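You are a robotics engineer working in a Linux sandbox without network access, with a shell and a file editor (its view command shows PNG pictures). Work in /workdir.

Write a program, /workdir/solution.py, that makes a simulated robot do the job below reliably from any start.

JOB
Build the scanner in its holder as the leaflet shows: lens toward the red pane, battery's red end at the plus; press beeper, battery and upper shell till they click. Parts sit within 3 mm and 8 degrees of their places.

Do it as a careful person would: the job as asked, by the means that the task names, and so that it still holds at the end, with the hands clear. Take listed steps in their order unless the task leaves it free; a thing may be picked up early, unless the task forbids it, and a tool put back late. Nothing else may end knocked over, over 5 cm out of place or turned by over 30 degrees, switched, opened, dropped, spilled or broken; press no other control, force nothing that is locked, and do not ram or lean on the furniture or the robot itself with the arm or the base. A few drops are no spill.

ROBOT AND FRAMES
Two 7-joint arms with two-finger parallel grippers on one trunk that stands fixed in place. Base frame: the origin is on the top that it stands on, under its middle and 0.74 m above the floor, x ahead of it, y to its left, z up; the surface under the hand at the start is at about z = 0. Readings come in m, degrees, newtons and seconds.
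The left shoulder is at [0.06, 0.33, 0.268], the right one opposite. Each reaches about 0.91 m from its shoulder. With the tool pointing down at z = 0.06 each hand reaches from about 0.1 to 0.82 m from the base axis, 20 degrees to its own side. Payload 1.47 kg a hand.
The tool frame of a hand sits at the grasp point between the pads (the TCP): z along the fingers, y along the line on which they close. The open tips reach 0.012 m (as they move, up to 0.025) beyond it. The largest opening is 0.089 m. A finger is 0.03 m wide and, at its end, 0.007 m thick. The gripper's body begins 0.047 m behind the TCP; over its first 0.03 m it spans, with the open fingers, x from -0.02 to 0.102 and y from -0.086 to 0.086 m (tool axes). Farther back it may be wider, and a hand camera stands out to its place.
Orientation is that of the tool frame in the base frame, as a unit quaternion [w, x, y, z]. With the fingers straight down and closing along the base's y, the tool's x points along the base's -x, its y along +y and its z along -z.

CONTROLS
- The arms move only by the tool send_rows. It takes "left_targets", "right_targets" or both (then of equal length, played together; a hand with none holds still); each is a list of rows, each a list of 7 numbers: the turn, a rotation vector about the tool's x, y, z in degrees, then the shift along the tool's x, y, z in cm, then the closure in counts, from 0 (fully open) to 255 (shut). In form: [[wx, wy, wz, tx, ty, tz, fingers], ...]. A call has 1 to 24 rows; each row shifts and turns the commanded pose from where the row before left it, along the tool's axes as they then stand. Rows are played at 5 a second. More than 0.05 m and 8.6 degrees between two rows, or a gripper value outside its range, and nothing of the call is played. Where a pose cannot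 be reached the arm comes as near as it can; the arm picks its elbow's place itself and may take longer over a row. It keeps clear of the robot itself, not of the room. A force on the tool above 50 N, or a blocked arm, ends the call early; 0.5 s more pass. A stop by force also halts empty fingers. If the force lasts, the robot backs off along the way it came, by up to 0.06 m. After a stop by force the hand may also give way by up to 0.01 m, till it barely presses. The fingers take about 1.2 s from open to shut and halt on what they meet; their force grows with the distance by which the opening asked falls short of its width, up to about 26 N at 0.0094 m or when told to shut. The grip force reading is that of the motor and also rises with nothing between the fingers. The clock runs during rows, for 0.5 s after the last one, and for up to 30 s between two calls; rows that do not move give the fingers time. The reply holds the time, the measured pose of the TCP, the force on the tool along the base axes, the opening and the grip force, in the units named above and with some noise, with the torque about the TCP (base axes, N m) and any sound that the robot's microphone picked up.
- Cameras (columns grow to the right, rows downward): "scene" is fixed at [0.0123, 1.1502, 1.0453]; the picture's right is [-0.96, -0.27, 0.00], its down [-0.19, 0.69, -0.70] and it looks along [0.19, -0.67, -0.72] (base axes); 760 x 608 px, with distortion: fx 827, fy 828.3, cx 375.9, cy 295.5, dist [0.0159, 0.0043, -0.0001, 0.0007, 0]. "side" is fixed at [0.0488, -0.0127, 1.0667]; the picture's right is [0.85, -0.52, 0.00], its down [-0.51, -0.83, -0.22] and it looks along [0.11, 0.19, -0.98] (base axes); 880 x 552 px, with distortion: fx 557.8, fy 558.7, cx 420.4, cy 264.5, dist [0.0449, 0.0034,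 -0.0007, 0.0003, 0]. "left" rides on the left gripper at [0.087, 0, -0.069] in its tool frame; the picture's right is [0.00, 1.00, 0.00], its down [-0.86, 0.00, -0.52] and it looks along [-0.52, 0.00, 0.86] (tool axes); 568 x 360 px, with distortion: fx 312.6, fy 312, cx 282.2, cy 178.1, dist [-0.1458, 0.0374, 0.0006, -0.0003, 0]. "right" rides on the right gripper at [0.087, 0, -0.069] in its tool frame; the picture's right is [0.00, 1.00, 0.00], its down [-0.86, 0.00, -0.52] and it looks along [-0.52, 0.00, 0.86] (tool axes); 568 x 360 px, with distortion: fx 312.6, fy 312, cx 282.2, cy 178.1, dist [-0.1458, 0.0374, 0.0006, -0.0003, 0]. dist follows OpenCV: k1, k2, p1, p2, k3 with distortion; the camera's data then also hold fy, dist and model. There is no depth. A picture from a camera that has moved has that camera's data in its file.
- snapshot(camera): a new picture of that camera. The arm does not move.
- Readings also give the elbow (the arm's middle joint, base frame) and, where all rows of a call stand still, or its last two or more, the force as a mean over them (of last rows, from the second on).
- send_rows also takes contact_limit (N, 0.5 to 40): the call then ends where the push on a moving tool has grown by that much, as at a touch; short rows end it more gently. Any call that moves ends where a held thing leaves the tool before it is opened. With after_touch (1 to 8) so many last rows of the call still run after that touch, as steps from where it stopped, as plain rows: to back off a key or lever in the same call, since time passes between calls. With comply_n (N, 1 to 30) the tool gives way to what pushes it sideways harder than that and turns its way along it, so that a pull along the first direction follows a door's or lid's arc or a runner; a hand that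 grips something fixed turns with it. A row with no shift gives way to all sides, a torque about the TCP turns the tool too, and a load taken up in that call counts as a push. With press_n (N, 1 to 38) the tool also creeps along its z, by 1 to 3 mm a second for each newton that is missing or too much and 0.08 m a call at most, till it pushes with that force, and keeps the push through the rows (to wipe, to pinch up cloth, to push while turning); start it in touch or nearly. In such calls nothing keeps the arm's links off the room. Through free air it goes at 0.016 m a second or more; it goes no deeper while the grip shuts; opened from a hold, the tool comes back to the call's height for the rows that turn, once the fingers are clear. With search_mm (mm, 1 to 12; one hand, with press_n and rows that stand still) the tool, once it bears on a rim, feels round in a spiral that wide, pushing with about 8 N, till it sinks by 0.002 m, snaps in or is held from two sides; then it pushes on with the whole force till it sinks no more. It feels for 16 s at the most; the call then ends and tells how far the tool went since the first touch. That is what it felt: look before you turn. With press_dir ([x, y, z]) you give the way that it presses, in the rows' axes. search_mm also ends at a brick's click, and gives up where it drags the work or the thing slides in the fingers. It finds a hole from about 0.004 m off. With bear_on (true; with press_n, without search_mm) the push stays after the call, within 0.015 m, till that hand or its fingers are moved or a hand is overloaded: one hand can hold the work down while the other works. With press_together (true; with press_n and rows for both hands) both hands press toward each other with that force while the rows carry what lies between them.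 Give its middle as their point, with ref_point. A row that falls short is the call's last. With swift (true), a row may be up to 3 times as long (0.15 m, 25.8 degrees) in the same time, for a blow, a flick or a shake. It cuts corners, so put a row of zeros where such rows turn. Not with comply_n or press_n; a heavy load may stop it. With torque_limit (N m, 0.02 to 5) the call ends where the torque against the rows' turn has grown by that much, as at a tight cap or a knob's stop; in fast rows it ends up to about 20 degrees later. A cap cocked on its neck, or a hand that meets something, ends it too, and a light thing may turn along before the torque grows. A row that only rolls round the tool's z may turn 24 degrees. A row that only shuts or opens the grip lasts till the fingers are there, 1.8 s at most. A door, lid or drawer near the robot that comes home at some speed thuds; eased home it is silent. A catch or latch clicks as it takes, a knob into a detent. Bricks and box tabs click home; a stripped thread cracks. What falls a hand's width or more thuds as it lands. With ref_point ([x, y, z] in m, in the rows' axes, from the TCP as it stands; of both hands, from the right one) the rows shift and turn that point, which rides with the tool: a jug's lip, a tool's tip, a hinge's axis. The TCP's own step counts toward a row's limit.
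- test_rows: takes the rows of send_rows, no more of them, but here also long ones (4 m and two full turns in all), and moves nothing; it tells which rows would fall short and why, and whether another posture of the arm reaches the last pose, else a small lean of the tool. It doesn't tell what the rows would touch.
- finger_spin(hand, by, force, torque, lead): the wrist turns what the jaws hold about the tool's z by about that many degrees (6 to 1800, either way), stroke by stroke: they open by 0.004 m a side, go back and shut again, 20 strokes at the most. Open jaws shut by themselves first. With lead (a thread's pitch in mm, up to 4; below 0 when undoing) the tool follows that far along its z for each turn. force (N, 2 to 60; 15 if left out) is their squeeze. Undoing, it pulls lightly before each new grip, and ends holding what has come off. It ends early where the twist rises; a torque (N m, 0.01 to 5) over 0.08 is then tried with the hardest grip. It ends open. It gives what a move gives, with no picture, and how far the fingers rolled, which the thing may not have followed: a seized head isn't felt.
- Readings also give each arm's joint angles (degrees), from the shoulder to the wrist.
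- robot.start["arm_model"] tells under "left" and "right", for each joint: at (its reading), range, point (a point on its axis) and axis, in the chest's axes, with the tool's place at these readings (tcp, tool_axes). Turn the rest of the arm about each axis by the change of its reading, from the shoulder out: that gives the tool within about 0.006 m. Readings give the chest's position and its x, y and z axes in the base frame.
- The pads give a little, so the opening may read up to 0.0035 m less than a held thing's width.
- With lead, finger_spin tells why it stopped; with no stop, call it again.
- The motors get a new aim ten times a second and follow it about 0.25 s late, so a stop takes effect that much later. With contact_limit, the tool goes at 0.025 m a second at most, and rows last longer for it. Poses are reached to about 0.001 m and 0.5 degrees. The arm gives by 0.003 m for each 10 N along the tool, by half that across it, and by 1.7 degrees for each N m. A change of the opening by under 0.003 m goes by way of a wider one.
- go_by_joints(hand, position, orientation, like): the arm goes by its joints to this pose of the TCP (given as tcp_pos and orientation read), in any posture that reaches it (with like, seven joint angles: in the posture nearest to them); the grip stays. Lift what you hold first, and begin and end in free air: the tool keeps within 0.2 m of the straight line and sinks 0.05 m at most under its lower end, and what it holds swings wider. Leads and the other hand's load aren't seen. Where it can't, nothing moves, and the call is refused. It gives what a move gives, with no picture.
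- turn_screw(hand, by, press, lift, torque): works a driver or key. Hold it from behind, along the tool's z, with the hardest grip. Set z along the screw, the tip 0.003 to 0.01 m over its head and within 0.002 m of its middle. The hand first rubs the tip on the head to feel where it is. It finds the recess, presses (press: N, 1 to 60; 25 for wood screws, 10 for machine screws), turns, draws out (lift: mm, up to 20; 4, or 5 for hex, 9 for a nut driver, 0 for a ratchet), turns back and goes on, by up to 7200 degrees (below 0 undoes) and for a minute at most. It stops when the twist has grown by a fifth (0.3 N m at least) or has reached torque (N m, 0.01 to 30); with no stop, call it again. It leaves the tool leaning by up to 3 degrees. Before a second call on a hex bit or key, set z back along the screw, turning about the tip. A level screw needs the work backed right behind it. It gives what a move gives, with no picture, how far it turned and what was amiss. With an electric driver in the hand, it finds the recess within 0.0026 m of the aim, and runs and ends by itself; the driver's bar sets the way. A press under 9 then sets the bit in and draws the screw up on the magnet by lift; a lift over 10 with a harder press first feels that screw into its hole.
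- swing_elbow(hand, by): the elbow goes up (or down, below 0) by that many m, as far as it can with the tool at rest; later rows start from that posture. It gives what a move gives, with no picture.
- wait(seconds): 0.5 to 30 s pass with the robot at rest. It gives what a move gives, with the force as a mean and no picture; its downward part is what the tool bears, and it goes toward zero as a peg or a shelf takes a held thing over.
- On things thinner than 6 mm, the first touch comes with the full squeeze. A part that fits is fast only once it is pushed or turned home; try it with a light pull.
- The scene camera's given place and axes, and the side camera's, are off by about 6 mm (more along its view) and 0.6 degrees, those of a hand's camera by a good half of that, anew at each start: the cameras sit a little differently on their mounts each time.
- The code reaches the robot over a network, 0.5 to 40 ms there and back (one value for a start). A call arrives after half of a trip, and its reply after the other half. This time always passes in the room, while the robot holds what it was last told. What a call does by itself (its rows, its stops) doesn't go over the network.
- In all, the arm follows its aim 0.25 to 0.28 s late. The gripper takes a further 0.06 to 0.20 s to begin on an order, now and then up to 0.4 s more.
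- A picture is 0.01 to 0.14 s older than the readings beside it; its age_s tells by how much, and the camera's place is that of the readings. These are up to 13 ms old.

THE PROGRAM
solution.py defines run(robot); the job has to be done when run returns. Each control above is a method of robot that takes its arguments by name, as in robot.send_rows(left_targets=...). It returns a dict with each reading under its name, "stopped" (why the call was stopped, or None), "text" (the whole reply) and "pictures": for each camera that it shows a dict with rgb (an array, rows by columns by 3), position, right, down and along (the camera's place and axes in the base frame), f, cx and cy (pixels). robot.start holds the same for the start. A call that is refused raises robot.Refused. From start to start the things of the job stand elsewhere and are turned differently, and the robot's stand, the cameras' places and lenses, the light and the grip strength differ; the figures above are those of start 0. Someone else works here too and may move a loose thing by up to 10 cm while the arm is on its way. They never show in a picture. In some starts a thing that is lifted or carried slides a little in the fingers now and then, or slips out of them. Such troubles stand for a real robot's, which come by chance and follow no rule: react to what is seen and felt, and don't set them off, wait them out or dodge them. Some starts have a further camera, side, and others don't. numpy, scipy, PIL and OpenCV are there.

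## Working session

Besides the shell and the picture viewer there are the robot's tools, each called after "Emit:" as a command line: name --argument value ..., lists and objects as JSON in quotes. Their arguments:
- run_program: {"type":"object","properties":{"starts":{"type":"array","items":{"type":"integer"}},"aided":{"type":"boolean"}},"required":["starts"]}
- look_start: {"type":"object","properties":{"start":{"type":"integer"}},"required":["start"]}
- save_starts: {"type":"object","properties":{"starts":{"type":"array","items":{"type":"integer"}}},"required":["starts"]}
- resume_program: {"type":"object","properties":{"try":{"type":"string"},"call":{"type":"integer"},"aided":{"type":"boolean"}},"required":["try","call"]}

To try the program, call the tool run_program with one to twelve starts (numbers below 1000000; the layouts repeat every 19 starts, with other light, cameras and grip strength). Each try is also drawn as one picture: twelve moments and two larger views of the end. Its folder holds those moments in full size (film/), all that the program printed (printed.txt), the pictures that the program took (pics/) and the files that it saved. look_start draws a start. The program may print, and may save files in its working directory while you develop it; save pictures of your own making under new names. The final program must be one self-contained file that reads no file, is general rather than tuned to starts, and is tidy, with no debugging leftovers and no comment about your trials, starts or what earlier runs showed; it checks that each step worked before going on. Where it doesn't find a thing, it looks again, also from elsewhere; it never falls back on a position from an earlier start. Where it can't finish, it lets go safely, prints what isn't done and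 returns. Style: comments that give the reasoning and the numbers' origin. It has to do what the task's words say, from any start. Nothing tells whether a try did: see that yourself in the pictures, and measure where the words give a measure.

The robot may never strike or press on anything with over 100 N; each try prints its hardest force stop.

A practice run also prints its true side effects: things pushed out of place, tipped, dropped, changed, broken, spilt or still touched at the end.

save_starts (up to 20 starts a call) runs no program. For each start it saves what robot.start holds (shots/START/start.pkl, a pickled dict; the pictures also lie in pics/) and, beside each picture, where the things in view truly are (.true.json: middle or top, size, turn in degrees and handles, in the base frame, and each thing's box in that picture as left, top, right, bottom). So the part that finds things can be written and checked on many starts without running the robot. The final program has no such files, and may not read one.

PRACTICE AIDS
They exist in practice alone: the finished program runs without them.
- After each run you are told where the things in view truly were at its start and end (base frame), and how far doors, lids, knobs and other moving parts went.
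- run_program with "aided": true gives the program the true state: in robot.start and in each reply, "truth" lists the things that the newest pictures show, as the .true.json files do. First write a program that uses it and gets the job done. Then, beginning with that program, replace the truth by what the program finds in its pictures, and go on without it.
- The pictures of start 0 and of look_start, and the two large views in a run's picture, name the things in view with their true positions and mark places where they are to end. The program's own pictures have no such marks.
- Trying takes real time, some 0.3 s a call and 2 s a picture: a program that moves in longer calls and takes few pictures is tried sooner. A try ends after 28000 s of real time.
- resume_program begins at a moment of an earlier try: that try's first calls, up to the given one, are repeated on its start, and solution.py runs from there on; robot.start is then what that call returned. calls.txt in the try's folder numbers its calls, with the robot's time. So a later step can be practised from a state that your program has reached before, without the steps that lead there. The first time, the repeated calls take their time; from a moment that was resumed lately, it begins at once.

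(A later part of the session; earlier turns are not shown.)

```bash
cd /workdir/dev; cat job1.py; cat meas.py; cat show.py; cat o3.py; cat /workdir/tr.py
```

```text
import pickle,time
NAMES={'lower shell':'lower scanner shell','scan engine':'scan engine','red pane':'red scanner pane','lamp lens':'green lamp lens','board':'green circuit board','beeper':'black beeper','switch':'white trigger switch','trigger':'orange trigger','battery':'blue battery','contact plate':'charging contact plate','upper shell':'upper scanner shell'}
np.set_printoptions(suppress=True,precision=2,linewidth=170)
def sp(p): return f"{p.t*1000} yaw {p.yaw:.1f} tilt {p.tilt:.1f}"
def sm(m): return f"mount {m.fix.t*1000} {Rotation.from_matrix(m.fix.R).as_rotvec(degrees=True)}"
TRUTH={};N=[0,0]
_call=Cell.call
def call(self,control,**k):
    r=_call(self,control,**k);N[0]+=1
    for t in r.get('truth',[]) or []: TRUTH[t['name']]=t
    ex=[l for l in r['text'].split('\n') if 'sound' in l or 'hear' in l or 'click' in l or 'thud' in l]
    if r['stopped'] or ex: print('   call',N[0],control,(r['stopped'] or '')[:110],ex)
    return r
Cell.call=call
_look=Arm.look
def look(self,tag='v'):
    v=_look(self);N[1]+=1
    pickle.dump(dict(pictures={self.name:self.cell.reading['pictures'][self.name]},reading={k:x for k,x in self.cell.reading.items() if k not in('pictures','truth')},truth=dict(TRUTH),fix=(self.mount.fix.R,self.mount.fix.t),free=np.packbits(v.free)),open(f'{tag.replace(" ","")}_{N[1]:03d}.pkl','wb'))
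    return v
Arm.look=look
def true_pose(name):
    t=TRUTH[name];return Pose.flat(*t['centre'][:2],t['centre'][2]-t['size'][2]/2,t['yaw'])

def above(pose): return pose.shifted(UP*(TRAVEL_HEIGHT-pose.t[2]))
def hold(part,flip): return part.grip*hand_pose((0,0,0),flip)*Pose(t=(0,0,-tip_reach(part.width)))
LEVEL=(20,20,1.5,1e-3,1e-3,20)
class Job:
    def __init__(self,robot):
        self.cell=Cell(robot);self.arms=self.cell.arms;self.built=[]
    def survey(self):
        views=[]
        for arm in self.arms: arm.rise(0.32);arm.rest=arm.q
        for arm in self.arms:
            s=arm.side
            for pose in (hand_pose((0.34,s*0.45,0.30),0),) if 0 else ():
                pass
            arm.travel(hand_pose((0.34,s*0.45,0.31),0));views.append(arm.look('survey'));arm.rest=arm.q
        for arm in self.arms:
            s=arm.side
            for pose in (hand_pose((0.46,s*0.22,0.36),0,35),hand_pose((0.33,s*0.04,0.31),0)):
                arm.travel(pose);views.append(arm.look('survey'))
            arm.rest=arm.plan([hand_pose((.26,.53*s,.25),45*s)],OPEN)[1]
        l=TRUTH['leaflet'];self.cell.leaflet=Pose.flat(*l['centre'][:2],0,l['yaw'])*at(0,-96.5)
        best=None
        for v in views:
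            r=v.rgb.astype(float)+4;a=np.log(r[...,0]/r[...,1]);b=np.log(r[...,2]/r[...,1])
            n,lab,st,ce=cv2.connectedComponentsWithStats(((b<-0.7)&(abs(a-.16)<.15)).astype(np.uint8))
            for k in np.argsort(-st[1:,4])[:1]+1:
                y,x=np.nonzero(lab==k);P=v.on_level(np.c_[x,y],.012).mean(0)
                p,s=refine(HOLDER,Pose.flat(*P[:2],0,-90)*at(-12,-15),[v],reaches=(10,6,4,2));s*=min(1,len(HOLDER.visible(p,v))/300)
                if best is None or s>best[0]: best=s,p
        self.holder=best[1];print('holder',sp(self.holder),best[0])
    def calibrate(self,arm):
        views=[];c=self.holder((0.008,0.005,0));out=np.degrees(np.arctan2(*(c-arm.kin.shoulder)[1::-1]))
        for turn,lean,z in ((-110,0,.125),(-40,0,.125),(0,30,.14),(40,0,.125),(110,0,.125)):
            pose=hand_pose(c+UP*z,out+turn,lean)*Pose(t=(-0.001*lean,0,0))
            if arm.plan([pose],OPEN)[1] is None: print('skip',turn);continue
            arm.travel(pose);views.append(arm.look('holder'))
        self.holder,s=refine(HOLDER,self.holder,views,(20,20,2,1e-3,1e-3,20),(16,12,8,5,3,2,1.5,1.5),calibrate=True)
        print('calibrated',arm.name,sp(self.holder),round(s,2),sm(arm.mount))
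        for v in views: print('   ',(refine(HOLDER,self.holder,[v],LEVEL,(2,1.5))[0].t-self.holder.t)*1000)
    def choose(self,part,pose,goal):
        options=[]
        for arm in self.arms:
            for flip in (0,180):
                h=hold(part,flip);c2,q2=arm.plan([above(goal*h),goal*h],part.width+.006)
                if q2 is None: continue
                for twin in part.twins(pose):
                    c1,q1=arm.plan([above(twin*h),twin*h],part.width+.014)
                    if q1 is not None: options.append((c1+c2+0.3*(abs(arm.q-arm.rest).max()<10),arm,h,twin,q1,q2))
        if not options: raise Failed('no grasp')
        return min(options,key=lambda o:o[0])
    def others(self): return [(p.shape,self.shell*p.seat) for p in self.built]
    def fit(self,part):
        print('=====',part.name,'call',N[0],'clock',self.cell.reading['clock'])
        pickle.dump(dict(holder=(self.holder.R,self.holder.t),shell=(self.shell.R,self.shell.t),leaf=(self.cell.leaflet.R,self.cell.leaflet.t),fix=[(a.mount.fix.R,a.mount.fix.t) for a in self.arms],rest=[a.rest for a in self.arms],closure=[a.closure for a in self.arms],truth=TRUTH,model=self.cell.reading['arm_model']),open(f'state{N[0]}.pk','wb'))
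        pose=true_pose(NAMES[part.name]);goal=self.shell*part.seat
        cost,arm,h,pose,q1,q2=self.choose(part,pose,goal);print(arm.name,round(cost,1),q1,q2)
        arm.travel(above(pose*h),q1)
        arm.closure=int(np.interp(part.width/MM+16,OPENINGS,COUNTS))
        arm.move(above(pose*h)*Pose(t=(-0.04,0,0.02)));v1=arm.look(part.name)
        t=true_pose(NAMES[part.name]);pose=min(part.twins(t),key=lambda p:p.gap(pose)[1])
        loose=LEVEL if part.period!=30 else LEVEL[:5]+(1e-3,)
        pose,s=refine(part.shape,pose,[v1],loose,(5,3,2,1.5));print('first',sp(pose),round(s,2),'truth',sp(t))
        arm.move((pose*h).shifted(UP*0.03));v2=arm.look(part.name)
        pose,s=refine(part.shape,pose,[v1,v2],loose,(3,2,1.5,1.5));print('second',sp(pose),round(s,2))
        arm.align((pose*h).shifted(UP*0.016))
        hit=arm.feel(pose*h,5,0.003);print('down',hit,(arm.pose.t-(pose*h).t)*1000)
        assert not hit
        arm.set_fingers(SHUT);print('width',arm.width,arm.read('finger_force'),arm.read('wrist_force'))
        off=(h.inv().t-(arm.pose.inv()*pose).t)*(1,0,1);held=h.inv().shifted(-off);print('off',off*1000)
        arm.move(arm.pose.shifted(UP*0.03));v=arm.look(part.name)
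        p,s=refine(part.shape,v.hand*held,[v],(3,3,3,3,3,3),(3,2,1.5));print('in hand',sp(held.inv()*v.hand.inv()*p),round(s,2),arm.width)
        arm.travel(above(goal*h),q2)
        arm.move((goal*held.inv()).shifted(UP*0.035));v=arm.look(part.name)
        p,s=refine(part.shape,v.hand*held,[v],(3,3,3,3,3,3),(3,2,1.5));print('in hand',sp(held.inv()*v.hand.inv()*p),round(s,2),arm.width)
        if part is LOWER_SHELL:
            p,s=refine(HOLDER,self.holder,[v],LEVEL,(3,2,1.5),[(part.shape,v.hand*held)]);self.shell=p*at(0,0,PLATE_TOP)
        else:
            self.shell,s=refine(LOWER,self.shell,[v],LEVEL,(3,2,1.5),self.others()+[(part.shape,v.hand*held)])
        print('shell',sp(self.shell),round(s,2))
        target=self.shell*part.seat*held.inv()
        arm.align(target.shifted(UP*0.015));print('aligned',(arm.pose.t-target.t)*1000)
        hit=arm.feel(target.shifted(-UP*0.004),8,0.0015);print('in',hit,(arm.pose.t-target.t)*1000,arm.read('wrist_force'),arm.width)
        if arm.pose.t[2]-target.t[2]>0.001:
            hit=arm.feel(target.shifted(-UP*0.006),18,0.001);print('again',hit,(arm.pose.t-target.t)*1000,arm.read('wrist_force'),arm.width)
        arm.look(part.name)
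        arm.open_to(part.width+0.004);print('opened',arm.width,arm.read('wrist_force'))
        arm.move(arm.pose.shifted(UP*0.06));v=arm.look(part.name)
        if part is LOWER_SHELL: self.shell,s=refine(LOWER,self.shell,[v],LEVEL,(3,2,1.5));print('placed',sp(self.shell),s)
        else:
            p,s=refine(part.shape,self.shell*part.seat,[v],(3,3,3,3,3,3),(4,3,2,1.5),self.others()+[(LOWER,self.shell)]);print('seated',sp((self.shell*part.seat).inv()*p),round(s,2))
            self.built.append(part)
        print('TRUE',TRUTH.get(NAMES[part.name]),'want',sp(self.shell*part.seat))
        spots={'beeper':[(0,0,16,0)],'battery':[(0,0,18,90)],'upper shell':[(-30,62,17,0),(30,45,17,0),(20,-62,17,0)]}.get(part.name,[])
        for x,y,z,_ in spots:
            tip=Pose(arm.pose.R,(self.shell*part.seat)(np.array([x,y,z])*MM)+UP*tip_reach(0))
            if part.name=='beeper': tip=Pose(arm.pose.R,(self.shell*part.seat)(np.array([7,0,z])*MM)+UP*tip_reach(0))
            arm.closure=250;arm.move(tip.shifted(UP*0.03),settle=4);arm.move(tip.shifted(UP*0.01))
            for lim in (4,15,25):
                hit=arm.feel(tip.shifted(-UP*0.012),lim,0.001);print('press',lim,hit,(arm.pose.t-tip.t)*1000,arm.read('wrist_force'))
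            arm.move(tip.shifted(UP*0.03))
        if spots: arm.rise();arm.look(part.name);print('TRUE',TRUTH.get(NAMES[part.name]))

RESUME=None
def run(robot):
    if RESUME:
        S=pickle.load(open(RESUME[0],'rb'));first=pickle.load(open(f'/workdir/shots/{RESUME[2]}/start.pkl','rb'));first['arm_model']=S['model']
        real=robot.start;robot.start=first;job=Job(robot);job.cell.call('wait',seconds=0.5);TRUTH.update(S['truth']);N[0]=int(RESUME[0].split('state')[1][:-3])+1
        job.holder=Pose(*S['holder']);job.shell=Pose(*S['shell']);job.cell.leaflet=Pose(*S['leaf'])
        for a,f,r,c in zip(job.arms,S['fix'],S['rest'],S['closure']): a.mount.fix=Pose(*f);a.rest=r;a.closure=c
        job.built=PARTS[1:RESUME[1]];todo=PARTS[RESUME[1]:]
    else:
        for t in robot.start['truth']: TRUTH[t['name']]=t
        job=Job(robot);job.survey()
        for arm in job.arms[::-1]: job.calibrate(arm)
        job.shell=job.holder*at(0,0,PLATE_TOP);todo=PARTS
    for part in todo: job.fit(part)
    for arm in job.arms: arm.park()
from core import *
import pickle,glob,os,mv
np.set_printoptions(suppress=True,precision=2,linewidth=170)
def loadv(run,pat,mounts):
    out=[]
    for f in sorted(glob.glob(f'../runs/{run}/{pat}_[0-9][0-9][0-9].pkl'),key=lambda f:f[-7:]):
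        r=pickle.load(open(f,'rb'));h=list(r['pictures'])[0]
        if h not in mounts: continue
        v=View(r['pictures'][h],mounts[h]);v.free=mv.fingermask()>0;v.name=os.path.basename(f);out.append(v)
    return out
def showm(m): return f"mount {m.fix.t*1000} {Rotation.from_matrix(m.fix.R).as_rotvec(degrees=True)}"
def showp(p): return f"{p.t*1000} yaw {p.yaw:.2f} tilt {p.tilt:.2f}"
def edges(shape,pose,views,reach=2.5,only=None,minlen=3,kinds='tbu'):
    """per-edge offsets: outward (mm) and up"""
    D={}
    for view in views:
        keep=shape.visible(pose,view)
        if not len(keep): continue
        P=pose(shape.points[keep]);uv,n=view.edge_lines(P,shape.along[keep]@pose.R.T)
        o,c=view.find_edges(uv,n,reach)
        g=np.stack([dot(view.project(P+1e-5*e)-uv,n)/1e-2 for e in pose.R.T],1)
        for i,k in enumerate(keep): D.setdefault(tuple(shape.ids[k]),[]).append(np.r_[g[i],o[i],min(c[i]/0.12,1)**2,k])
    for (k,j),L in sorted(D.items()):
        if only is not None and k not in only: continue
        L=np.array(L);pr=shape.prisms[k];a,b,n1,n2,sm=list(pr.edge_list())[j]
        if np.linalg.norm(b-a)<minlen*MM or L[:,4].sum()<8: continue
        t=unit(b-a);kind='u' if abs(t[2])>.9 else 't' if n1[2]>0 else 'b'
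        if kind not in kinds: continue
        B=np.array([[1,0,0],[0,1,0.]]) if kind=='u' else np.array([[t[1],-t[0],0],[0,0,1]])
        A=L[:,:3]@pr.place.R@B.T;x=np.zeros(2)
        for it in range(20):
            w=L[:,4]/(1+((L[:,3]-A@x)/0.5)**2);H=A.T@(A*w[:,None])+np.eye(2)*2;x=np.linalg.solve(H,A.T@(w*L[:,3]))
        sd=np.sqrt(np.diag(np.linalg.inv(H)))*2
        print(f"p{k} {kind} ({a[0]*1e3:.1f},{a[1]*1e3:.1f})>({b[0]*1e3:.1f},{b[1]*1e3:.1f}) z{b[2]*1e3:.1f}: {x[0]:+.2f} {x[1]:+.2f} sd {sd[0]:.2f} {sd[1]:.2f} r {np.median(abs(L[:,3]-A@x)):.2f}")
def draw(items,view,scale=2,g=0.6,crop=None,others=()):
    im=cv2.resize((255*(view.rgb[...,::-1]/255.)**g).astype(np.uint8),None,fx=scale,fy=scale,interpolation=cv2.INTER_CUBIC)
    U=[]
    for shape,pose in items:
        keep=shape.visible(pose,view,others);uv=(view.project(pose(shape.points[keep]))+.5)*scale-.5;U.append(uv)
        for u in uv: cv2.circle(im,(int(u[0]*16),int(u[1]*16)),12,(255,0,255),-1,cv2.LINE_AA,4)
    if crop:
        U=np.vstack(U);c=(U.min(0)+U.max(0))/2 if len(U) else np.array([284,180])*scale
        im=cv2.getRectSubPix(im,(int(crop[0]*scale),int(crop[1]*scale)),(int(c[0])+.5,int(c[1])+.5))
    return im
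def tile(ims,out,cols):
    import sys;sys.path.append('..');from mont import mont;mont(ims,out,cols)
def offset_poly(v,d):
    v=np.array(v,float);e=np.roll(v,-1,0)-v;n=unit(np.c_[e[:,1],-e[:,0]]);d=np.broadcast_to(d,len(v));out=[]
    for i in range(len(v)):
        A=np.array([n[i-1],n[i]])
        out.append(v[i]+(np.linalg.solve(A,[d[i-1],d[i]]) if abs(np.linalg.det(A))>0.1 else n[i]*(d[i-1]+d[i])/2))
    return np.array(out)
def joint(groups,cal=True,reaches=(4,3,2,1.5,1.5),sig=1.5,verbose=True,loose=FLAT):
    """groups: list of [prisms,pose,views]; fits sides, z, pose, mount"""
    mount=groups[0][2][0].mount
    for reach in reaches:
        rows=[];n=6;offs=[]
        for prisms,pose,views in groups:
            base=[];o=n;n+=6
            for p in prisms: base.append(n);n+=len(p.v)+2
            offs.append((o,base))
        for (prisms,pose,views),(o,base) in zip(groups,offs):
            sh=Shape(prisms)
            ELs=[list(p.edge_list()) for p in prisms]
            for view in views:
                keep=sh.visible(pose,view)
                if not len(keep): continue
                P=pose(sh.points[keep]);uv,nn=view.edge_lines(P,sh.along[keep]@pose.R.T);of,c=view.find_edges(uv,nn,reach);cam=view.pose
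                g=np.stack([dot(view.project(P+1e-5*e)-uv,nn)/1e-5 for e in np.eye(3)],1)
                J=np.zeros((len(keep),n+2));J[:,:6]=np.c_[-g@cam.R,-np.cross(P-cam.t,g)@cam.R];J[:,o:o+6]=np.c_[g,np.cross(P-pose.t,g)]
                for i,kk in enumerate(keep):
                    k,j=sh.ids[kk];p=prisms[k];m=len(p.v);side=j//(len(ELs[k])//m);a,b,n1,n2,_=ELs[k][j];gl=g[i]@pose.R@p.place.R
                    t=unit(b-a)
                    if abs(t[2])>.9:
                        A=np.array([n1[:2],n2[:2]])
                        w=gl[:2]@np.linalg.inv(A) if abs(np.linalg.det(A))>.3 else np.full(2,gl@n1/2)
                        J[i,base[k]+(side-1)%m]=w[0];J[i,base[k]+side]=w[1]
                    else:
                        J[i,base[k]+side]=gl@[t[1],-t[0],0];J[i,base[k]+m+(n1[2]>0)]=gl[2]
                J[:,-2]=of;J[:,-1]=np.clip(c/.12,0,1)**2;rows.append(J)
        R=np.vstack(rows);pr=np.full(n,sig*MM*0.3);pr[:6]=np.r_[[5e-3]*3,[1e-2]*3] if cal else 1e-9
        for (prisms,_,_),(o,base) in zip(groups,offs):
            pr[o:o+6]=np.r_[np.array(loose[:3])*MM,np.radians(loose[3:])]
            for p,b in zip(prisms,base): pr[b+len(p.v):b+len(p.v)+2]=2e-3
        A=R[:,:-2]*pr;x=np.zeros(n)
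        for it in range(5):
            w=R[:,-1]/(1+((R[:,-2]-A@x)/(.3*reach))**2);x=np.linalg.solve(A.T@(A*w[:,None])+np.eye(n),A.T@(w*R[:,-2]))
        med=np.median(abs(R[:,-2]-A@x)[R[:,-1]>.5]);x*=pr
        mount.fix=mount.fix*Pose(Rotation.from_rotvec(x[3:6]).as_matrix(),x[:3])
        for G,(o,base) in zip(groups,offs):
            G[1]=Pose(Rotation.from_rotvec(x[o+3:o+6]).as_matrix()@G[1].R,G[1].t+x[o:o+3]);new=[]
            for p,b in zip(G[0],base):
                m=len(p.v);z1=p.z1+x[b+m+1];z0=z1 if p.z0==p.z1 else p.z0+x[b+m]
                new.append(Prism(offset_poly(p.v,x[b:b+m])/MM,z0/MM,z1/MM,p.colour,p.edges,p.place,p.side))
            G[0]=new
    print('median',round(med,3),showm(mount))
    for prisms,pose,views in groups:
        print(showp(pose))
        for k,p in enumerate(prisms):
            if not verbose or not p.edges: continue
            v=p.v/MM
            if len(v) in (6,24) and np.ptp(np.linalg.norm(v-v.mean(0),axis=1))<1: s=f'round {v.mean(0)} r {np.linalg.norm(v-v.mean(0),axis=1).mean():.2f}'
            elif len(v)==4: s=f'x {v[[0,3],0].mean():.2f} {v[[1,2],0].mean():.2f} y {v[[0,1],1].mean():.2f} {v[[2,3],1].mean():.2f}'
            else: s=', '.join(f'({a:.1f}, {b:.1f})' for a,b in v)
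            print(f' p{k} z {p.z0/MM:.2f} {p.z1/MM:.2f} {s}')
def load(run,pat):
    out=[];M={}
    for f in sorted(glob.glob(f'/workdir/runs/{run}*/{pat}_[0-9][0-9][0-9].pkl'),key=lambda f:f[-7:]):
        d=pickle.load(open(f,'rb'));h=list(d['pictures'])[0];m=Mount();m.fix=Pose(*d['fix']);v=View(d['pictures'][h],m)
        v.free=np.unpackbits(d['free'])[:v.free.size].reshape(v.free.shape)>0;v.name=os.path.basename(f)[:-4];v.arm=h;v.d=d
        w,x,y,z=d['reading'][h+'_orientation'];v.hand=Pose(Rotation.from_quat([x,y,z,w]).as_matrix(),d['reading'][h+'_tcp_pos']);v.width=d['reading'][h+'_width'];out.append(v)
    return out
import sys,pickle,glob,cv2,numpy as np
sys.path.append('/workdir');from mont import mont
# show.py run cols scale gamma crop(x0,x1,y0,y1) numbers...
run=glob.glob(f'/workdir/runs/{sys.argv[1]}*')[0];cols=int(sys.argv[2]);sc=float(sys.argv[3]);g=float(sys.argv[4]);x0,x1,y0,y1=map(int,sys.argv[5].split(','));ims=[]
for n in sys.argv[6:]:
    for f in sorted(glob.glob(f'{run}/*_{int(n):03d}.pkl') if n.isdigit() else glob.glob(f'{run}/{n}_*.pkl')):
        p=list(pickle.load(open(f,'rb'))['pictures'].values())[0]
        im=cv2.resize((255*(p['rgb'][y0:y1,x0:x1,::-1]/255.)**g).astype(np.uint8),None,fx=sc,fy=sc,interpolation=cv2.INTER_CUBIC)
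        cv2.putText(im,f.split('/')[-1][:-4],(5,15),0,0.5,(0,255,255),1);ims.append(im)
mont(ims,'/tmp/a.png',cols)
from meas import *
import sys,time;sys.path.append('..');os.chdir('..');from tr import truth
class R: pass
NAMES={'lower shell':'lower scanner shell','scan engine':'scan engine','red pane':'red scanner pane','lamp lens':'green lamp lens','board':'green circuit board','beeper':'black beeper','switch':'white trigger switch','trigger':'orange trigger','battery':'blue battery','contact plate':'charging contact plate','upper shell':'upper scanner shell'}
def holder(d):
    best=None
    for c in d['pictures']:
        v=View(d['pictures'][c],Mount());r=v.rgb.astype(float)+4;a=np.log(r[...,0]/r[...,1]);b=np.log(r[...,2]/r[...,1])
        n,lab,st,ce=cv2.connectedComponentsWithStats(((b<-0.7)&(abs(a-.16)<.15)).astype(np.uint8))
        for k in np.argsort(-st[1:,4])[:2]+1:
            y,x=np.nonzero(lab==k);P=v.on_level(np.c_[x,y],.012).mean(0)
            for yaw in range(-120,-59,15):
                p,s=refine(HOLDER,Pose.flat(*P[:2],0,yaw)*at(-12,-15),[v],reaches=(10,6,4,2))
                s*=min(1,len(HOLDER.visible(p,v))/300)
                if best is None or s>best[0]: best=s,p
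    return best
def tool(part,pose,flip,lean=0):
    return pose*part.grip*hand_pose((0,0,0),flip,lean)*Pose(t=(0,0,-tip_reach(part.width)))
def up(p): return p.shifted(UP*(TRAVEL_HEIGHT-p.t[2]))
def setup(s):
    r=R();r.start=pickle.load(open(f'shots/{s}/start.pkl','rb'));C=Cell(r);T=truth(s)
    l=T['leaflet'];C.leaflet=Pose.flat(*l['centre'][:2],0,l['yaw'])*at(0,-96.5)
    for a in C.arms:
        a.rest=a.plan([hand_pose((.26,.53*a.side,.25),45*a.side)],OPEN)[1]
    return r,C,T
if __name__=='__main__':
  H={}
  for s in range(19):
    r,C,T=setup(s);sc,h=holder(r.start);H[s]=h;out=[]
    for part in PARTS:
        t=T[NAMES[part.name]];p=Pose.flat(*t['centre'][:2],t['foot_top_z'][0],t['yaw']);goal=h*at(0,0,12)*part.seat;best=(np.inf,'-');bp=np.inf
        for a in C.arms:
            for f in (0,180):
                g=tool(part,goal,f);c2,q2=a.plan([up(g),g],part.width+.006)
                for tw in part.twins(p)[::2 if part.period==30 else 1]:
                    g=tool(part,tw,f);c1,q1=a.plan([up(g),g],part.width+.014);bp=min(bp,c1)
                    if c1+c2<best[0]: best=(c1+c2,f"{a.name[0].upper()}{c1:.1f}{'f' if q1[5]<0 else ''}/{c2:.1f}{'f' if q2[5]<0 else ''}")
        out.append(part.name[:3]+' '+best[1]+('' if best[0]<99 else f'({bp:.1f})'))
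    print(s,np.round(h.t[:2],2),round(h.yaw),round(sc,1),' '.join(out),flush=True)
  pickle.dump(H,open('dev/holders.pk','wb'))
import json,glob,pickle,numpy as np
def truth(s):
    T={}
    for f in glob.glob(f'shots/{s}/pics/*.true.json'):
        for t in json.load(open(f))['things']: T[t['name']]=t
    return T
if __name__=='__main__':
  for s in range(19):
    T=truth(s); d=pickle.load(open(f'shots/{s}/start.pkl','rb'))
    print(s,list(d['pictures']),np.round(d['left_tcp_pos'],2),np.round(d['right_tcp_pos'],2),np.round(d['chest position'],3), 'scene',np.round(d['pictures']['scene']['position'],2))
    print('   ',' | '.join(f"{n.split()[0][:3]}{n.split()[-1][:4]} {t['centre'][0]:.2f},{t['centre'][1]:.2f},{t['yaw']:.0f}" for n,t in sorted(T.items())))
```

View /workdir/start0/pics/000_scene.png

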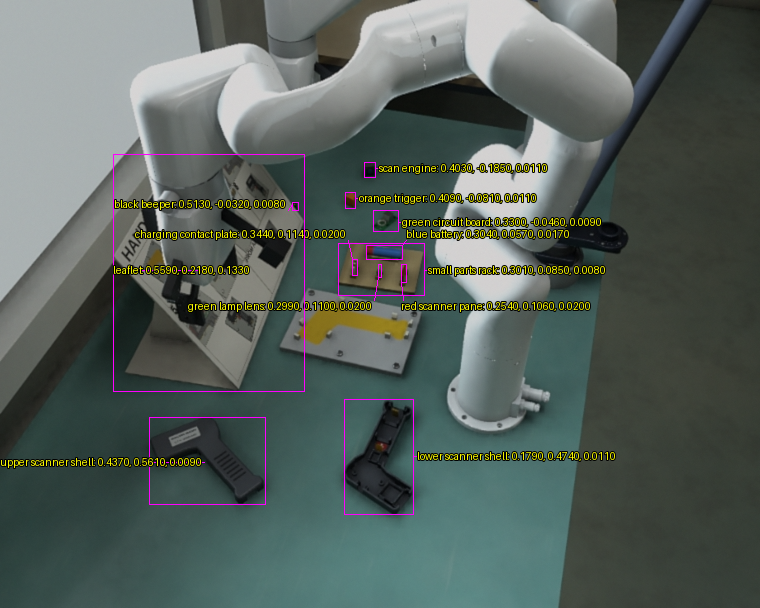

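View /workdir/start0/pics/000_right.png

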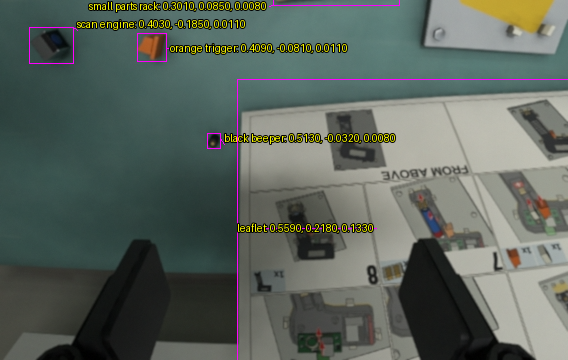

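```bash
cd /workdir; python tr.py; ls runs; ls runs/007*; cat runs/007*/printed.txt
```

```text
0 ['scene', 'right', 'left', 'side'] [0.4  0.53 0.35] [0.46 0.04 0.25] [-0.     0.     0.268] scene [0.01 1.15 1.05]
    blabeep 0.51,-0.03,-32 | blubatt 0.30,0.06,-85 | chaplat 0.34,0.11,-85 | greboar 0.33,-0.05,67 | grelens 0.30,0.11,-85 | lealeaf 0.56,0.22,-85 | lowshel 0.18,0.47,-6 | oratrig 0.41,-0.08,68 | redpane 0.25,0.11,-85 | scaengi 0.40,-0.18,-64 | smarack 0.30,0.09,-85 | uppshel 0.44,0.56,-121 | whiswit 0.19,-0.07,-83
1 ['scene', 'right', 'left', 'side'] [0.43 0.17 0.29] [ 0.37 -0.13  0.33] [0.    0.    0.268] scene [ 0.31 -0.61  0.76]
    blabeep 0.17,0.05,37 | blubatt 0.26,-0.19,-106 | chaplat 0.32,-0.15,-106 | greboar 0.33,-0.06,161 | grelens 0.27,-0.14,-106 | lealeaf 0.56,0.02,-77 | lowshel 0.20,0.18,-99 | oratrig 0.23,-0.28,-145 | redpane 0.23,-0.13,-106 | scaengi 0.15,-0.25,157 | smarack 0.27,-0.16,-106 | uppshel 0.29,0.48,-151 | whiswit 0.34,-0.28,9
2 ['scene', 'right', 'left', 'side'] [0.46 0.23 0.32] [ 0.44 -0.14  0.25] [ 0.    -0.     0.268] scene [ 0.3  -0.69  0.67]
    blabeep 0.34,-0.24,-168 | blubatt 0.18,-0.19,-88 | chaplat 0.23,-0.13,-88 | greboar 0.46,-0.24,52 | grelens 0.18,-0.13,-88 | lealeaf 0.54,0.09,-93 | lowshel 0.27,0.29,-97 | oratrig 0.36,0.19,-60 | redpane 0.14,-0.14,-88 | scaengi 0.18,-0.26,40 | smarack 0.18,-0.16,-88 | uppshel 0.30,0.49,-109 | whiswit 0.26,-0.05,60
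3 ['scene', 'right', 'left', 'side'] [0.38 0.08 0.3 ] [ 0.49 -0.4   0.3 ] [-0.    -0.     0.268] scene [ 0.23 -0.79  0.7 ]
    blabeep 0.21,-0.30,95 | blubatt 0.36,-0.26,-74 | chaplat 0.39,-0.19,-74 | greboar 0.21,-0.43,28 | grelens 0.34,-0.20,-74 | lealeaf 0.61,-0.03,-91 | lowshel 0.39,0.11,86 | oratrig 0.18,-0.17,176 | redpane 0.30,-0.22,-74 | scaengi 0.48,-0.13,106 | smarack 0.35,-0.23,-74 | uppshel 0.21,0.31,7 | whiswit 0.20,-0.25,-33
4 ['scene', 'right', 'left', 'side'] [0.43 0.17 0.3 ] [ 0.44 -0.13  0.29] [ 0.    -0.     0.268] scene [ 0.47 -0.74  0.48]
    blabeep 0.16,-0.20,-22 | blubatt 0.31,-0.13,-94 | chaplat 0.36,-0.08,-94 | greboar 0.29,-0.27,171 | grelens 0.31,-0.08,-94 | lealeaf 0.60,0.07,-90 | lowshel 0.40,0.21,43 | oratrig 0.46,-0.25,-93 | redpane 0.27,-0.07,-94 | scaengi 0.14,-0.02,156 | smarack 0.31,-0.10,-94 | uppshel 0.46,0.44,-145 | whiswit 0.31,-0.32,-104
5 ['scene', 'right', 'left', 'side'] [0.38 0.09 0.31] [ 0.45 -0.3   0.26] [-0.     0.     0.268] scene [-0.08  0.07  1.05]
    blabeep 0.29,-0.26,-3 | blubatt 0.16,-0.17,-76 | chaplat 0.19,-0.10,-76 | greboar 0.16,-0.29,-174 | grelens 0.14,-0.12,-76 | lealeaf 0.55,-0.00,-87 | lowshel 0.20,0.20,103 | oratrig 0.22,-0.38,-15 | redpane 0.10,-0.13,-76 | scaengi 0.31,-0.29,101 | smarack 0.15,-0.14,-76 | uppshel 0.31,0.38,-70 | whiswit 0.44,-0.24,-131
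6 ['scene', 'right', 'left', 'side'] [0.33 0.5  0.35] [0.46 0.02 0.24] [-0.     0.     0.268] scene [ 0.35 -0.58  0.65]
    blabeep 0.32,-0.07,-102 | blubatt 0.29,0.01,-93 | chaplat 0.34,0.07,-93 | greboar 0.49,0.03,53 | grelens 0.30,0.07,-93 | lealeaf 0.61,0.29,-92 | lowshel 0.36,0.44,68 | oratrig 0.37,-0.08,-34 | redpane 0.25,0.07,-93 | scaengi 0.11,0.03,154 | smarack 0.30,0.04,-93 | uppshel 0.10,0.59,-95 | whiswit 0.21,-0.16,76
7 ['scene', 'right', 'left', 'side'] [0.37 0.14 0.32] [ 0.43 -0.18  0.26] [-0.    -0.     0.268] scene [-0.02 -0.12  1.11]
    blabeep 0.16,-0.31,-80 | blubatt 0.32,-0.20,-75 | chaplat 0.34,-0.14,-75 | greboar 0.06,-0.14,-162 | grelens 0.30,-0.15,-75 | lealeaf 0.59,-0.03,-88 | lowshel 0.37,0.20,36 | oratrig 0.17,0.08,126 | redpane 0.26,-0.16,-75 | scaengi 0.27,-0.28,49 | smarack 0.31,-0.18,-75 | uppshel 0.36,0.48,-1 | whiswit 0.45,-0.10,-159
8 ['scene', 'right', 'left', 'side'] [0.45 0.12 0.25] [ 0.42 -0.19  0.24] [-0.    -0.     0.268] scene [-0.24 -0.33  1.  ]
    blabeep 0.11,-0.23,-112 | blubatt 0.35,-0.21,-89 | chaplat 0.40,-0.15,-89 | greboar 0.13,-0.04,-167 | grelens 0.35,-0.15,-89 | lealeaf 0.60,0.07,-90 | lowshel 0.34,0.22,96 | oratrig 0.47,-0.05,-118 | redpane 0.31,-0.15,-89 | scaengi 0.39,-0.07,154 | smarack 0.35,-0.18,-89 | uppshel 0.32,0.41,147 | whiswit 0.56,-0.32,-167
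9 ['scene', 'right', 'left', 'side'] [0.39 0.06 0.31] [ 0.37 -0.28  0.34] [ 0.    -0.     0.268] scene [-0.17 -0.44  0.91]
    blabeep 0.14,-0.17,-88 | blubatt 0.24,-0.32,-107 | chaplat 0.30,-0.28,-107 | greboar 0.37,-0.39,-172 | grelens 0.25,-0.27,-107 | lealeaf 0.58,-0.01,-89 | lowshel 0.28,0.11,-59 | oratrig 0.32,-0.17,-134 | redpane 0.21,-0.26,-107 | scaengi 0.38,-0.32,115 | smarack 0.25,-0.29,-107 | uppshel 0.39,0.32,119 | whiswit 0.45,-0.26,61
10 ['scene', 'right', 'left', 'side'] [0.43 0.17 0.31] [ 0.37 -0.12  0.3 ] [-0.    -0.     0.268] scene [-0.21 -0.4   0.85]
    blabeep 0.34,-0.33,-127 | blubatt 0.29,-0.21,-73 | chaplat 0.32,-0.15,-73 | greboar 0.05,-0.25,17 | grelens 0.28,-0.16,-73 | lealeaf 0.54,0.09,-90 | lowshel 0.25,0.29,-95 | oratrig 0.23,-0.06,44 | redpane 0.23,-0.17,-73 | scaengi 0.35,-0.07,-176 | smarack 0.28,-0.18,-73 | uppshel 0.28,0.48,-111 | whiswit 0.40,-0.14,96
11 ['scene', 'right', 'left', 'side'] [0.36 0.14 0.33] [ 0.44 -0.15  0.27] [0.    0.    0.268] scene [-0.21 -0.37  0.92]
    blabeep 0.09,-0.04,164 | blubatt 0.23,-0.20,-87 | chaplat 0.27,-0.14,-87 | greboar 0.27,-0.29,98 | grelens 0.23,-0.14,-87 | lealeaf 0.51,-0.06,-100 | lowshel 0.18,0.17,-168 | oratrig 0.06,-0.12,52 | redpane 0.18,-0.14,-87 | scaengi 0.08,-0.00,-144 | smarack 0.23,-0.17,-87 | uppshel 0.31,0.42,-76 | whiswit 0.23,-0.37,-38
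12 ['scene', 'right', 'left', 'side'] [0.38 0.27 0.32] [ 0.38 -0.07  0.32] [-0.     0.     0.268] scene [-0.21  0.48  0.96]
    blabeep 0.17,-0.20,90 | blubatt 0.31,-0.14,-100 | chaplat 0.36,-0.09,-100 | greboar 0.28,-0.38,163 | grelens 0.32,-0.08,-100 | lealeaf 0.60,0.06,-89 | lowshel 0.33,0.28,-81 | oratrig 0.03,-0.24,-158 | redpane 0.27,-0.07,-100 | scaengi 0.11,-0.01,52 | smarack 0.31,-0.11,-100 | uppshel 0.34,0.49,-107 | whiswit 0.15,-0.11,51
13 ['scene', 'right', 'left', 'side'] [0.43 0.17 0.25] [ 0.42 -0.19  0.3 ] [-0.     0.     0.268] scene [-0.01 -0.44  0.88]
    blabeep 0.32,-0.31,19 | blubatt 0.16,-0.10,-113 | chaplat 0.22,-0.07,-113 | greboar 0.36,-0.12,166 | grelens 0.18,-0.05,-113 | lealeaf 0.57,0.07,-88 | lowshel 0.19,0.18,121 | oratrig 0.35,-0.18,-29 | redpane 0.14,-0.04,-113 | scaengi 0.25,-0.31,176 | smarack 0.17,-0.08,-113 | uppshel 0.21,0.40,-100 | whiswit 0.44,-0.03,-166
14 ['scene', 'right', 'left', 'side'] [0.38 0.08 0.29] [ 0.42 -0.19  0.3 ] [-0.    -0.     0.268] scene [0.58 0.74 0.66]
    blabeep 0.17,-0.25,-27 | blubatt 0.40,-0.21,-69 | chaplat 0.42,-0.14,-69 | greboar 0.10,-0.09,79 | grelens 0.38,-0.16,-69 | lealeaf 0.61,0.07,-92 | lowshel 0.28,0.23,-98 | oratrig 0.47,0.04,111 | redpane 0.34,-0.17,-69 | scaengi 0.23,-0.08,-102 | smarack 0.39,-0.18,-69 | uppshel 0.32,0.41,79 | whiswit 0.27,-0.40,-18
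15 ['scene', 'right', 'left', 'side'] [0.54 0.03 0.3 ] [ 0.37 -0.28  0.33] [-0.     0.     0.268] scene [ 0.6  -0.68  0.78]
    blabeep 0.43,-0.21,-126 | blubatt 0.28,-0.25,-84 | chaplat 0.32,-0.19,-84 | greboar 0.13,-0.15,-27 | grelens 0.27,-0.20,-84 | lealeaf 0.60,-0.05,-93 | lowshel 0.28,0.11,81 | oratrig 0.34,-0.40,-158 | redpane 0.23,-0.20,-84 | scaengi 0.45,-0.43,24 | smarack 0.28,-0.22,-84 | uppshel 0.39,0.40,-52 | whiswit 0.19,-0.41,-37
16 ['scene', 'right', 'left', 'side'] [0.45 0.47 0.29] [0.46 0.03 0.3 ] [0.    0.    0.268] scene [-0.43 -0.44  0.35]
    blabeep 0.16,-0.15,69 | blubatt 0.20,0.07,-87 | chaplat 0.24,0.13,-87 | greboar 0.25,-0.04,52 | grelens 0.20,0.13,-87 | lealeaf 0.61,0.23,-90 | lowshel 0.33,0.47,-62 | oratrig 0.47,0.35,-179 | redpane 0.15,0.12,-87 | scaengi 0.37,0.00,-10 | smarack 0.20,0.10,-87 | uppshel 0.11,0.62,-74 | whiswit 0.40,0.13,78
17 ['scene', 'right', 'left', 'side'] [0.41 0.21 0.29] [ 0.38 -0.09  0.33] [ 0.    -0.     0.268] scene [-0.12 -0.3   0.92]
    blabeep 0.17,-0.05,-42 | blubatt 0.27,-0.22,-81 | chaplat 0.30,-0.16,-81 | greboar 0.12,-0.18,-43 | grelens 0.26,-0.17,-81 | lealeaf 0.55,0.05,-97 | lowshel 0.19,0.23,-88 | oratrig 0.21,-0.30,123 | redpane 0.21,-0.17,-81 | scaengi 0.32,-0.09,-55 | smarack 0.26,-0.19,-81 | uppshel 0.30,0.46,-80 | whiswit 0.38,-0.13,-55
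18 ['scene', 'right', 'left', 'side'] [0.35 0.53 0.35] [0.39 0.03 0.29] [-0.     0.     0.268] scene [0.04 1.06 0.69]
    blabeep 0.07,0.11,-129 | blubatt 0.29,0.04,-80 | chaplat 0.32,0.10,-80 | greboar 0.46,-0.12,-160 | grelens 0.28,0.09,-80 | lealeaf 0.61,0.26,-91 | lowshel 0.38,0.41,79 | oratrig 0.22,0.36,-116 | redpane 0.23,0.08,-80 | scaengi 0.47,0.16,-7 | smarack 0.28,0.07,-80 | uppshel 0.17,0.53,-157 | whiswit 0.37,-0.06,-59
002_start0
003_start1
004_start17
005_start17
006_start4
007_start4
008_start4
009_start4
board_019.pkl
board_020.pkl
board_021.pkl
board_022.pkl
board_023.pkl
board_024.pkl
calls.txt
film
film.png
lamplens_013.pkl
lamplens_014.pkl
lamplens_015.pkl
lamplens_016.pkl
lamplens_017.pkl
lamplens_018.pkl
pics
printed.txt
redpane_007.pkl
redpane_008.pkl
redpane_009.pkl
redpane_010.pkl
redpane_011.pkl
redpane_012.pkl
scanengine_001.pkl
scanengine_002.pkl
scanengine_003.pkl
scanengine_004.pkl
scanengine_005.pkl
scanengine_006.pkl
solution.py
state115.pk
state139.pk
state163.pk
state63.pk
state89.pk
===== scan engine call 63 clock 76.5
left 0.4 [ 47.26 -14.41  29.86 148.62  10.2   44.41 -45.  ] [ 49.4   -4.27  -9.26 140.17  -0.99  44.06  25.  ]
first [140.91 -17.11  -1.45] yaw 154.1 tilt 0.0 0.85 truth [141. -17.   0.] yaw 156.0 tilt 0.0
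second [140.91 -17.28  -0.56] yaw 154.3 tilt 0.0 0.83
down False [-0.61 -1.02  0.29]
width 0.021 27.9 [-0.1, -0.1, -0.4]
off [ 1.    0.   -0.09]
in hand [-0.79 -0.49 -0.18] yaw -0.0 tilt 1.4 0.84 0.021
in hand [-0.69 -0.43 -0.32] yaw 0.3 tilt 1.7 0.85 0.021
shell [304.56  50.12  11.59] yaw -91.1 tilt 0.0 0.78
aligned [ 0.51  0.19 15.65]
   call 84 send_rows stopped in row 14 (left hand): the force on the tool changed by as much as was asked; the commanded pose now l []
in True [ 0.71 -0.11  1.05] [-0.3, 1.5, 0.5] 0.021
again False [ 1.21 -0.11  0.75] [-2.1, 3.5, 15.5] 0.021
opened 0.0242 [-0.1, 0.5, 0.3]
seated [-0.68  1.37  1.27] yaw 0.3 tilt 1.2 0.9
TRUE {'name': 'scan engine', 'centre': [0.366, 0.073, 0.028], 'size': [0.021, 0.022, 0.022], 'yaw': -106.0, 'tilt': 0, 'foot_top_z': [0.017, 0.039]} want [365.53  72.89  15.59] yaw -106.1 tilt 0.0
===== red pane call 89 clock 105.8
left 0.1 [  55.02    5.06    8.31  129.25   -1.02   45.76 -120.  ] [ 29.06  -6.09   7.97 142.15   1.22  43.91 110.  ]
first [266.86 -75.88   9.16] yaw 85.1 tilt 0.0 0.71 truth [268.  -75.    8.5] yaw -94.0 tilt 0.0
second [267.28 -75.74   7.62] yaw 86.0 tilt 0.0 0.64
down False [-0.49  0.35  1.  ]
width 0.0298 27.4 [-0.3, -0.3, -0.1]
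off [ 0.47  0.   -0.83]
in hand [-0.73 -1.5  -1.35] yaw 0.1 tilt 1.0 0.77 0.0298
in hand [-0.44 -0.14 -0.1 ] yaw -1.0 tilt 1.6 0.92 0.0298
shell [304.6   49.8   12.12] yaw -91.0 tilt 0.0 0.81
aligned [ 0.44 -0.11 15.57]
   call 110 send_rows stopped in row 8 (left hand): the force on the tool changed by as much as was asked; the commanded pose now li []
in True [1.44 0.29 9.27] [-0.4, 0.2, -0.6] 0.0298
   call 111 send_rows stopped in row 16 (left hand): the force on the tool changed by as much as was asked; the commanded pose now l []
again True [0.14 0.89 0.37] [0.7, 2.2, 1.2] 0.0298
opened 0.0339 [0.4, 0.9, 0.6]
seated [-1.    0.23  0.14] yaw -0.4 tilt 1.6 0.94
TRUE {'name': 'red scanner pane', 'centre': [0.371, 0.092, 0.029], 'size': [0.03, 0.004, 0.023], 'yaw': 165.0, 'tilt': 0, 'foot_top_z': [0.017, 0.04]} want [370.73  90.61  16.12] yaw -16.0 tilt 0.0
===== lamp lens call 115 clock 138.2
left 0.6 [ 53.45   9.61   4.88 123.34  -1.11  47.11  55.  ] [-10.81   2.53  54.83 133.62  -2.92  44.98  30.  ]
first [312.32 -77.72   8.14] yaw -93.4 tilt 0.0 0.86 truth [313.  -78.    8.5] yaw -94.0 tilt 0.0
second [311.89 -77.71   6.45] yaw -93.2 tilt 0.0 0.82
down False [ 0.61 -0.59  0.02]
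width 0.0139 27.5 [-0.1, -0.2, 0.3]
off [ 0.7   0.   -0.12]
in hand [-0.   -0.62 -0.31] yaw -0.0 tilt 1.4 0.77 0.0139
in hand [ 0.52 -0.84 -0.63] yaw 0.4 tilt 0.8 0.67 0.0139
shell [304.82  50.42  11.84] yaw -91.0 tilt 0.0 0.81
aligned [ 0.77  0.65 15.41]
   call 135 send_rows stopped in row 13 (left hand): the force on the tool changed by as much as was asked; the commanded pose now l []
in True [ 0.47 -0.35 -0.29] [1.1, 0.5, 0.7] 0.0139
opened 0.0179 [0.3, -0.8, -0.4]
seated [ 0.45  0.42 -0.72] yaw 0.5 tilt 0.9 0.98
TRUE {'name': 'green lamp lens', 'centre': [0.373, 0.031, 0.029], 'size': [0.014, 0.004, 0.023], 'yaw': -106.0, 'tilt': 0, 'foot_top_z': [0.017, 0.04]} want [372.16  30.94  15.84] yaw -106.0 tilt 0.0
===== board call 139 clock 162.0
left 0.2 [ 67.16  40.05   1.69  77.02  -1.22  62.96 -30.  ] [ 76.48  -2.64 -31.91 137.95  -2.    44.32  30.  ]
first [ 288.37 -271.02   -1.03] yaw 170.2 tilt 0.0 0.88 truth [ 289.  -271.     0.5] yaw 171.0 tilt 0.0
second [ 288.54 -271.03   -1.19] yaw 170.2 tilt 0.0 0.85
down False [ 0.02  0.14 -0.33]
width 0.0141 28.0 [-0.5, 0.5, 0.1]
off [-0.03 -0.    0.46]
in hand [-0.83 -0.24 -0.37] yaw -0.1 tilt 1.5 0.8 0.0141
in hand [-0.82 -0.96 -0.03] yaw 0.1 tilt 2.0 0.8 0.0141
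shell [305.16  50.39  11.86] yaw -91.3 tilt 0.0 0.79
aligned [-0.03 -0.36 15.28]
   call 159 send_rows stopped in row 13 (left hand): the force on the tool changed by as much as was asked; the commanded pose now l []
in True [0.47 0.04 0.38] [-0.3, 0.0, 0.5] 0.0141
opened 0.0165 [0.1, 0.2, 0.4]
seated [-0.55 -1.17 -1.36] yaw 0.8 tilt 0.5 0.89
TRUE {'name': 'green circuit board', 'centre': [0.355, 0.033, 0.03], 'size': [0.051, 0.025, 0.017], 'yaw': -105.0, 'tilt': 0, 'foot_top_z': [0.021, 0.038]} want [354.31  32.1   19.86] yaw -106.3 tilt 0.0
===== beeper call 163 clock 187.4
left 1.5 [ 73.91  20.07   5.03 108.68  -2.21  51.35 -95.  ] [-39.84   1.76  87.35 135.26  -2.5   44.7  120.  ]
Traceback (most recent call last):
  File "solution.py", line 927, in run
    for part in todo: job.fit(part)
                      ~~~~~~~^^^^^^
  File "solution.py", line 868, in fit
    arm.travel(above(pose*h),q1)
    ~~~~~~~~~~^^^^^^^^^^^^^^^^^^
  File "solution.py", line 704, in travel
    self.go_by_joints(q, pose)
    ~~~~~~~~~~~~~~~~~^^^^^^^^^
  File "solution.py", line 689, in go_by_joints
    self.cell.call("go_by_joints", hand=self.name, position=pose.t.tolist(), orientation=[w, x, y, z],
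    ~~~~~~~~~~~~~~^^^^^^^^^^^^^^^^^^^^^^^^^^^^^^^^^^^^^^^^^^^^^^^^^^^^^^^^^^^^^^^^^^^^^^^^^^^^^^^^^^^^
  File "solution.py", line 798, in call
    r=_call(self,control,**k);N[0]+=1
  File "solution.py", line 774, in call
    raise Failed(f"{control} was refused: {refusal}") from None
<run_path>.Failed: go_by_joints was refused: it found no way there; nothing moved
```

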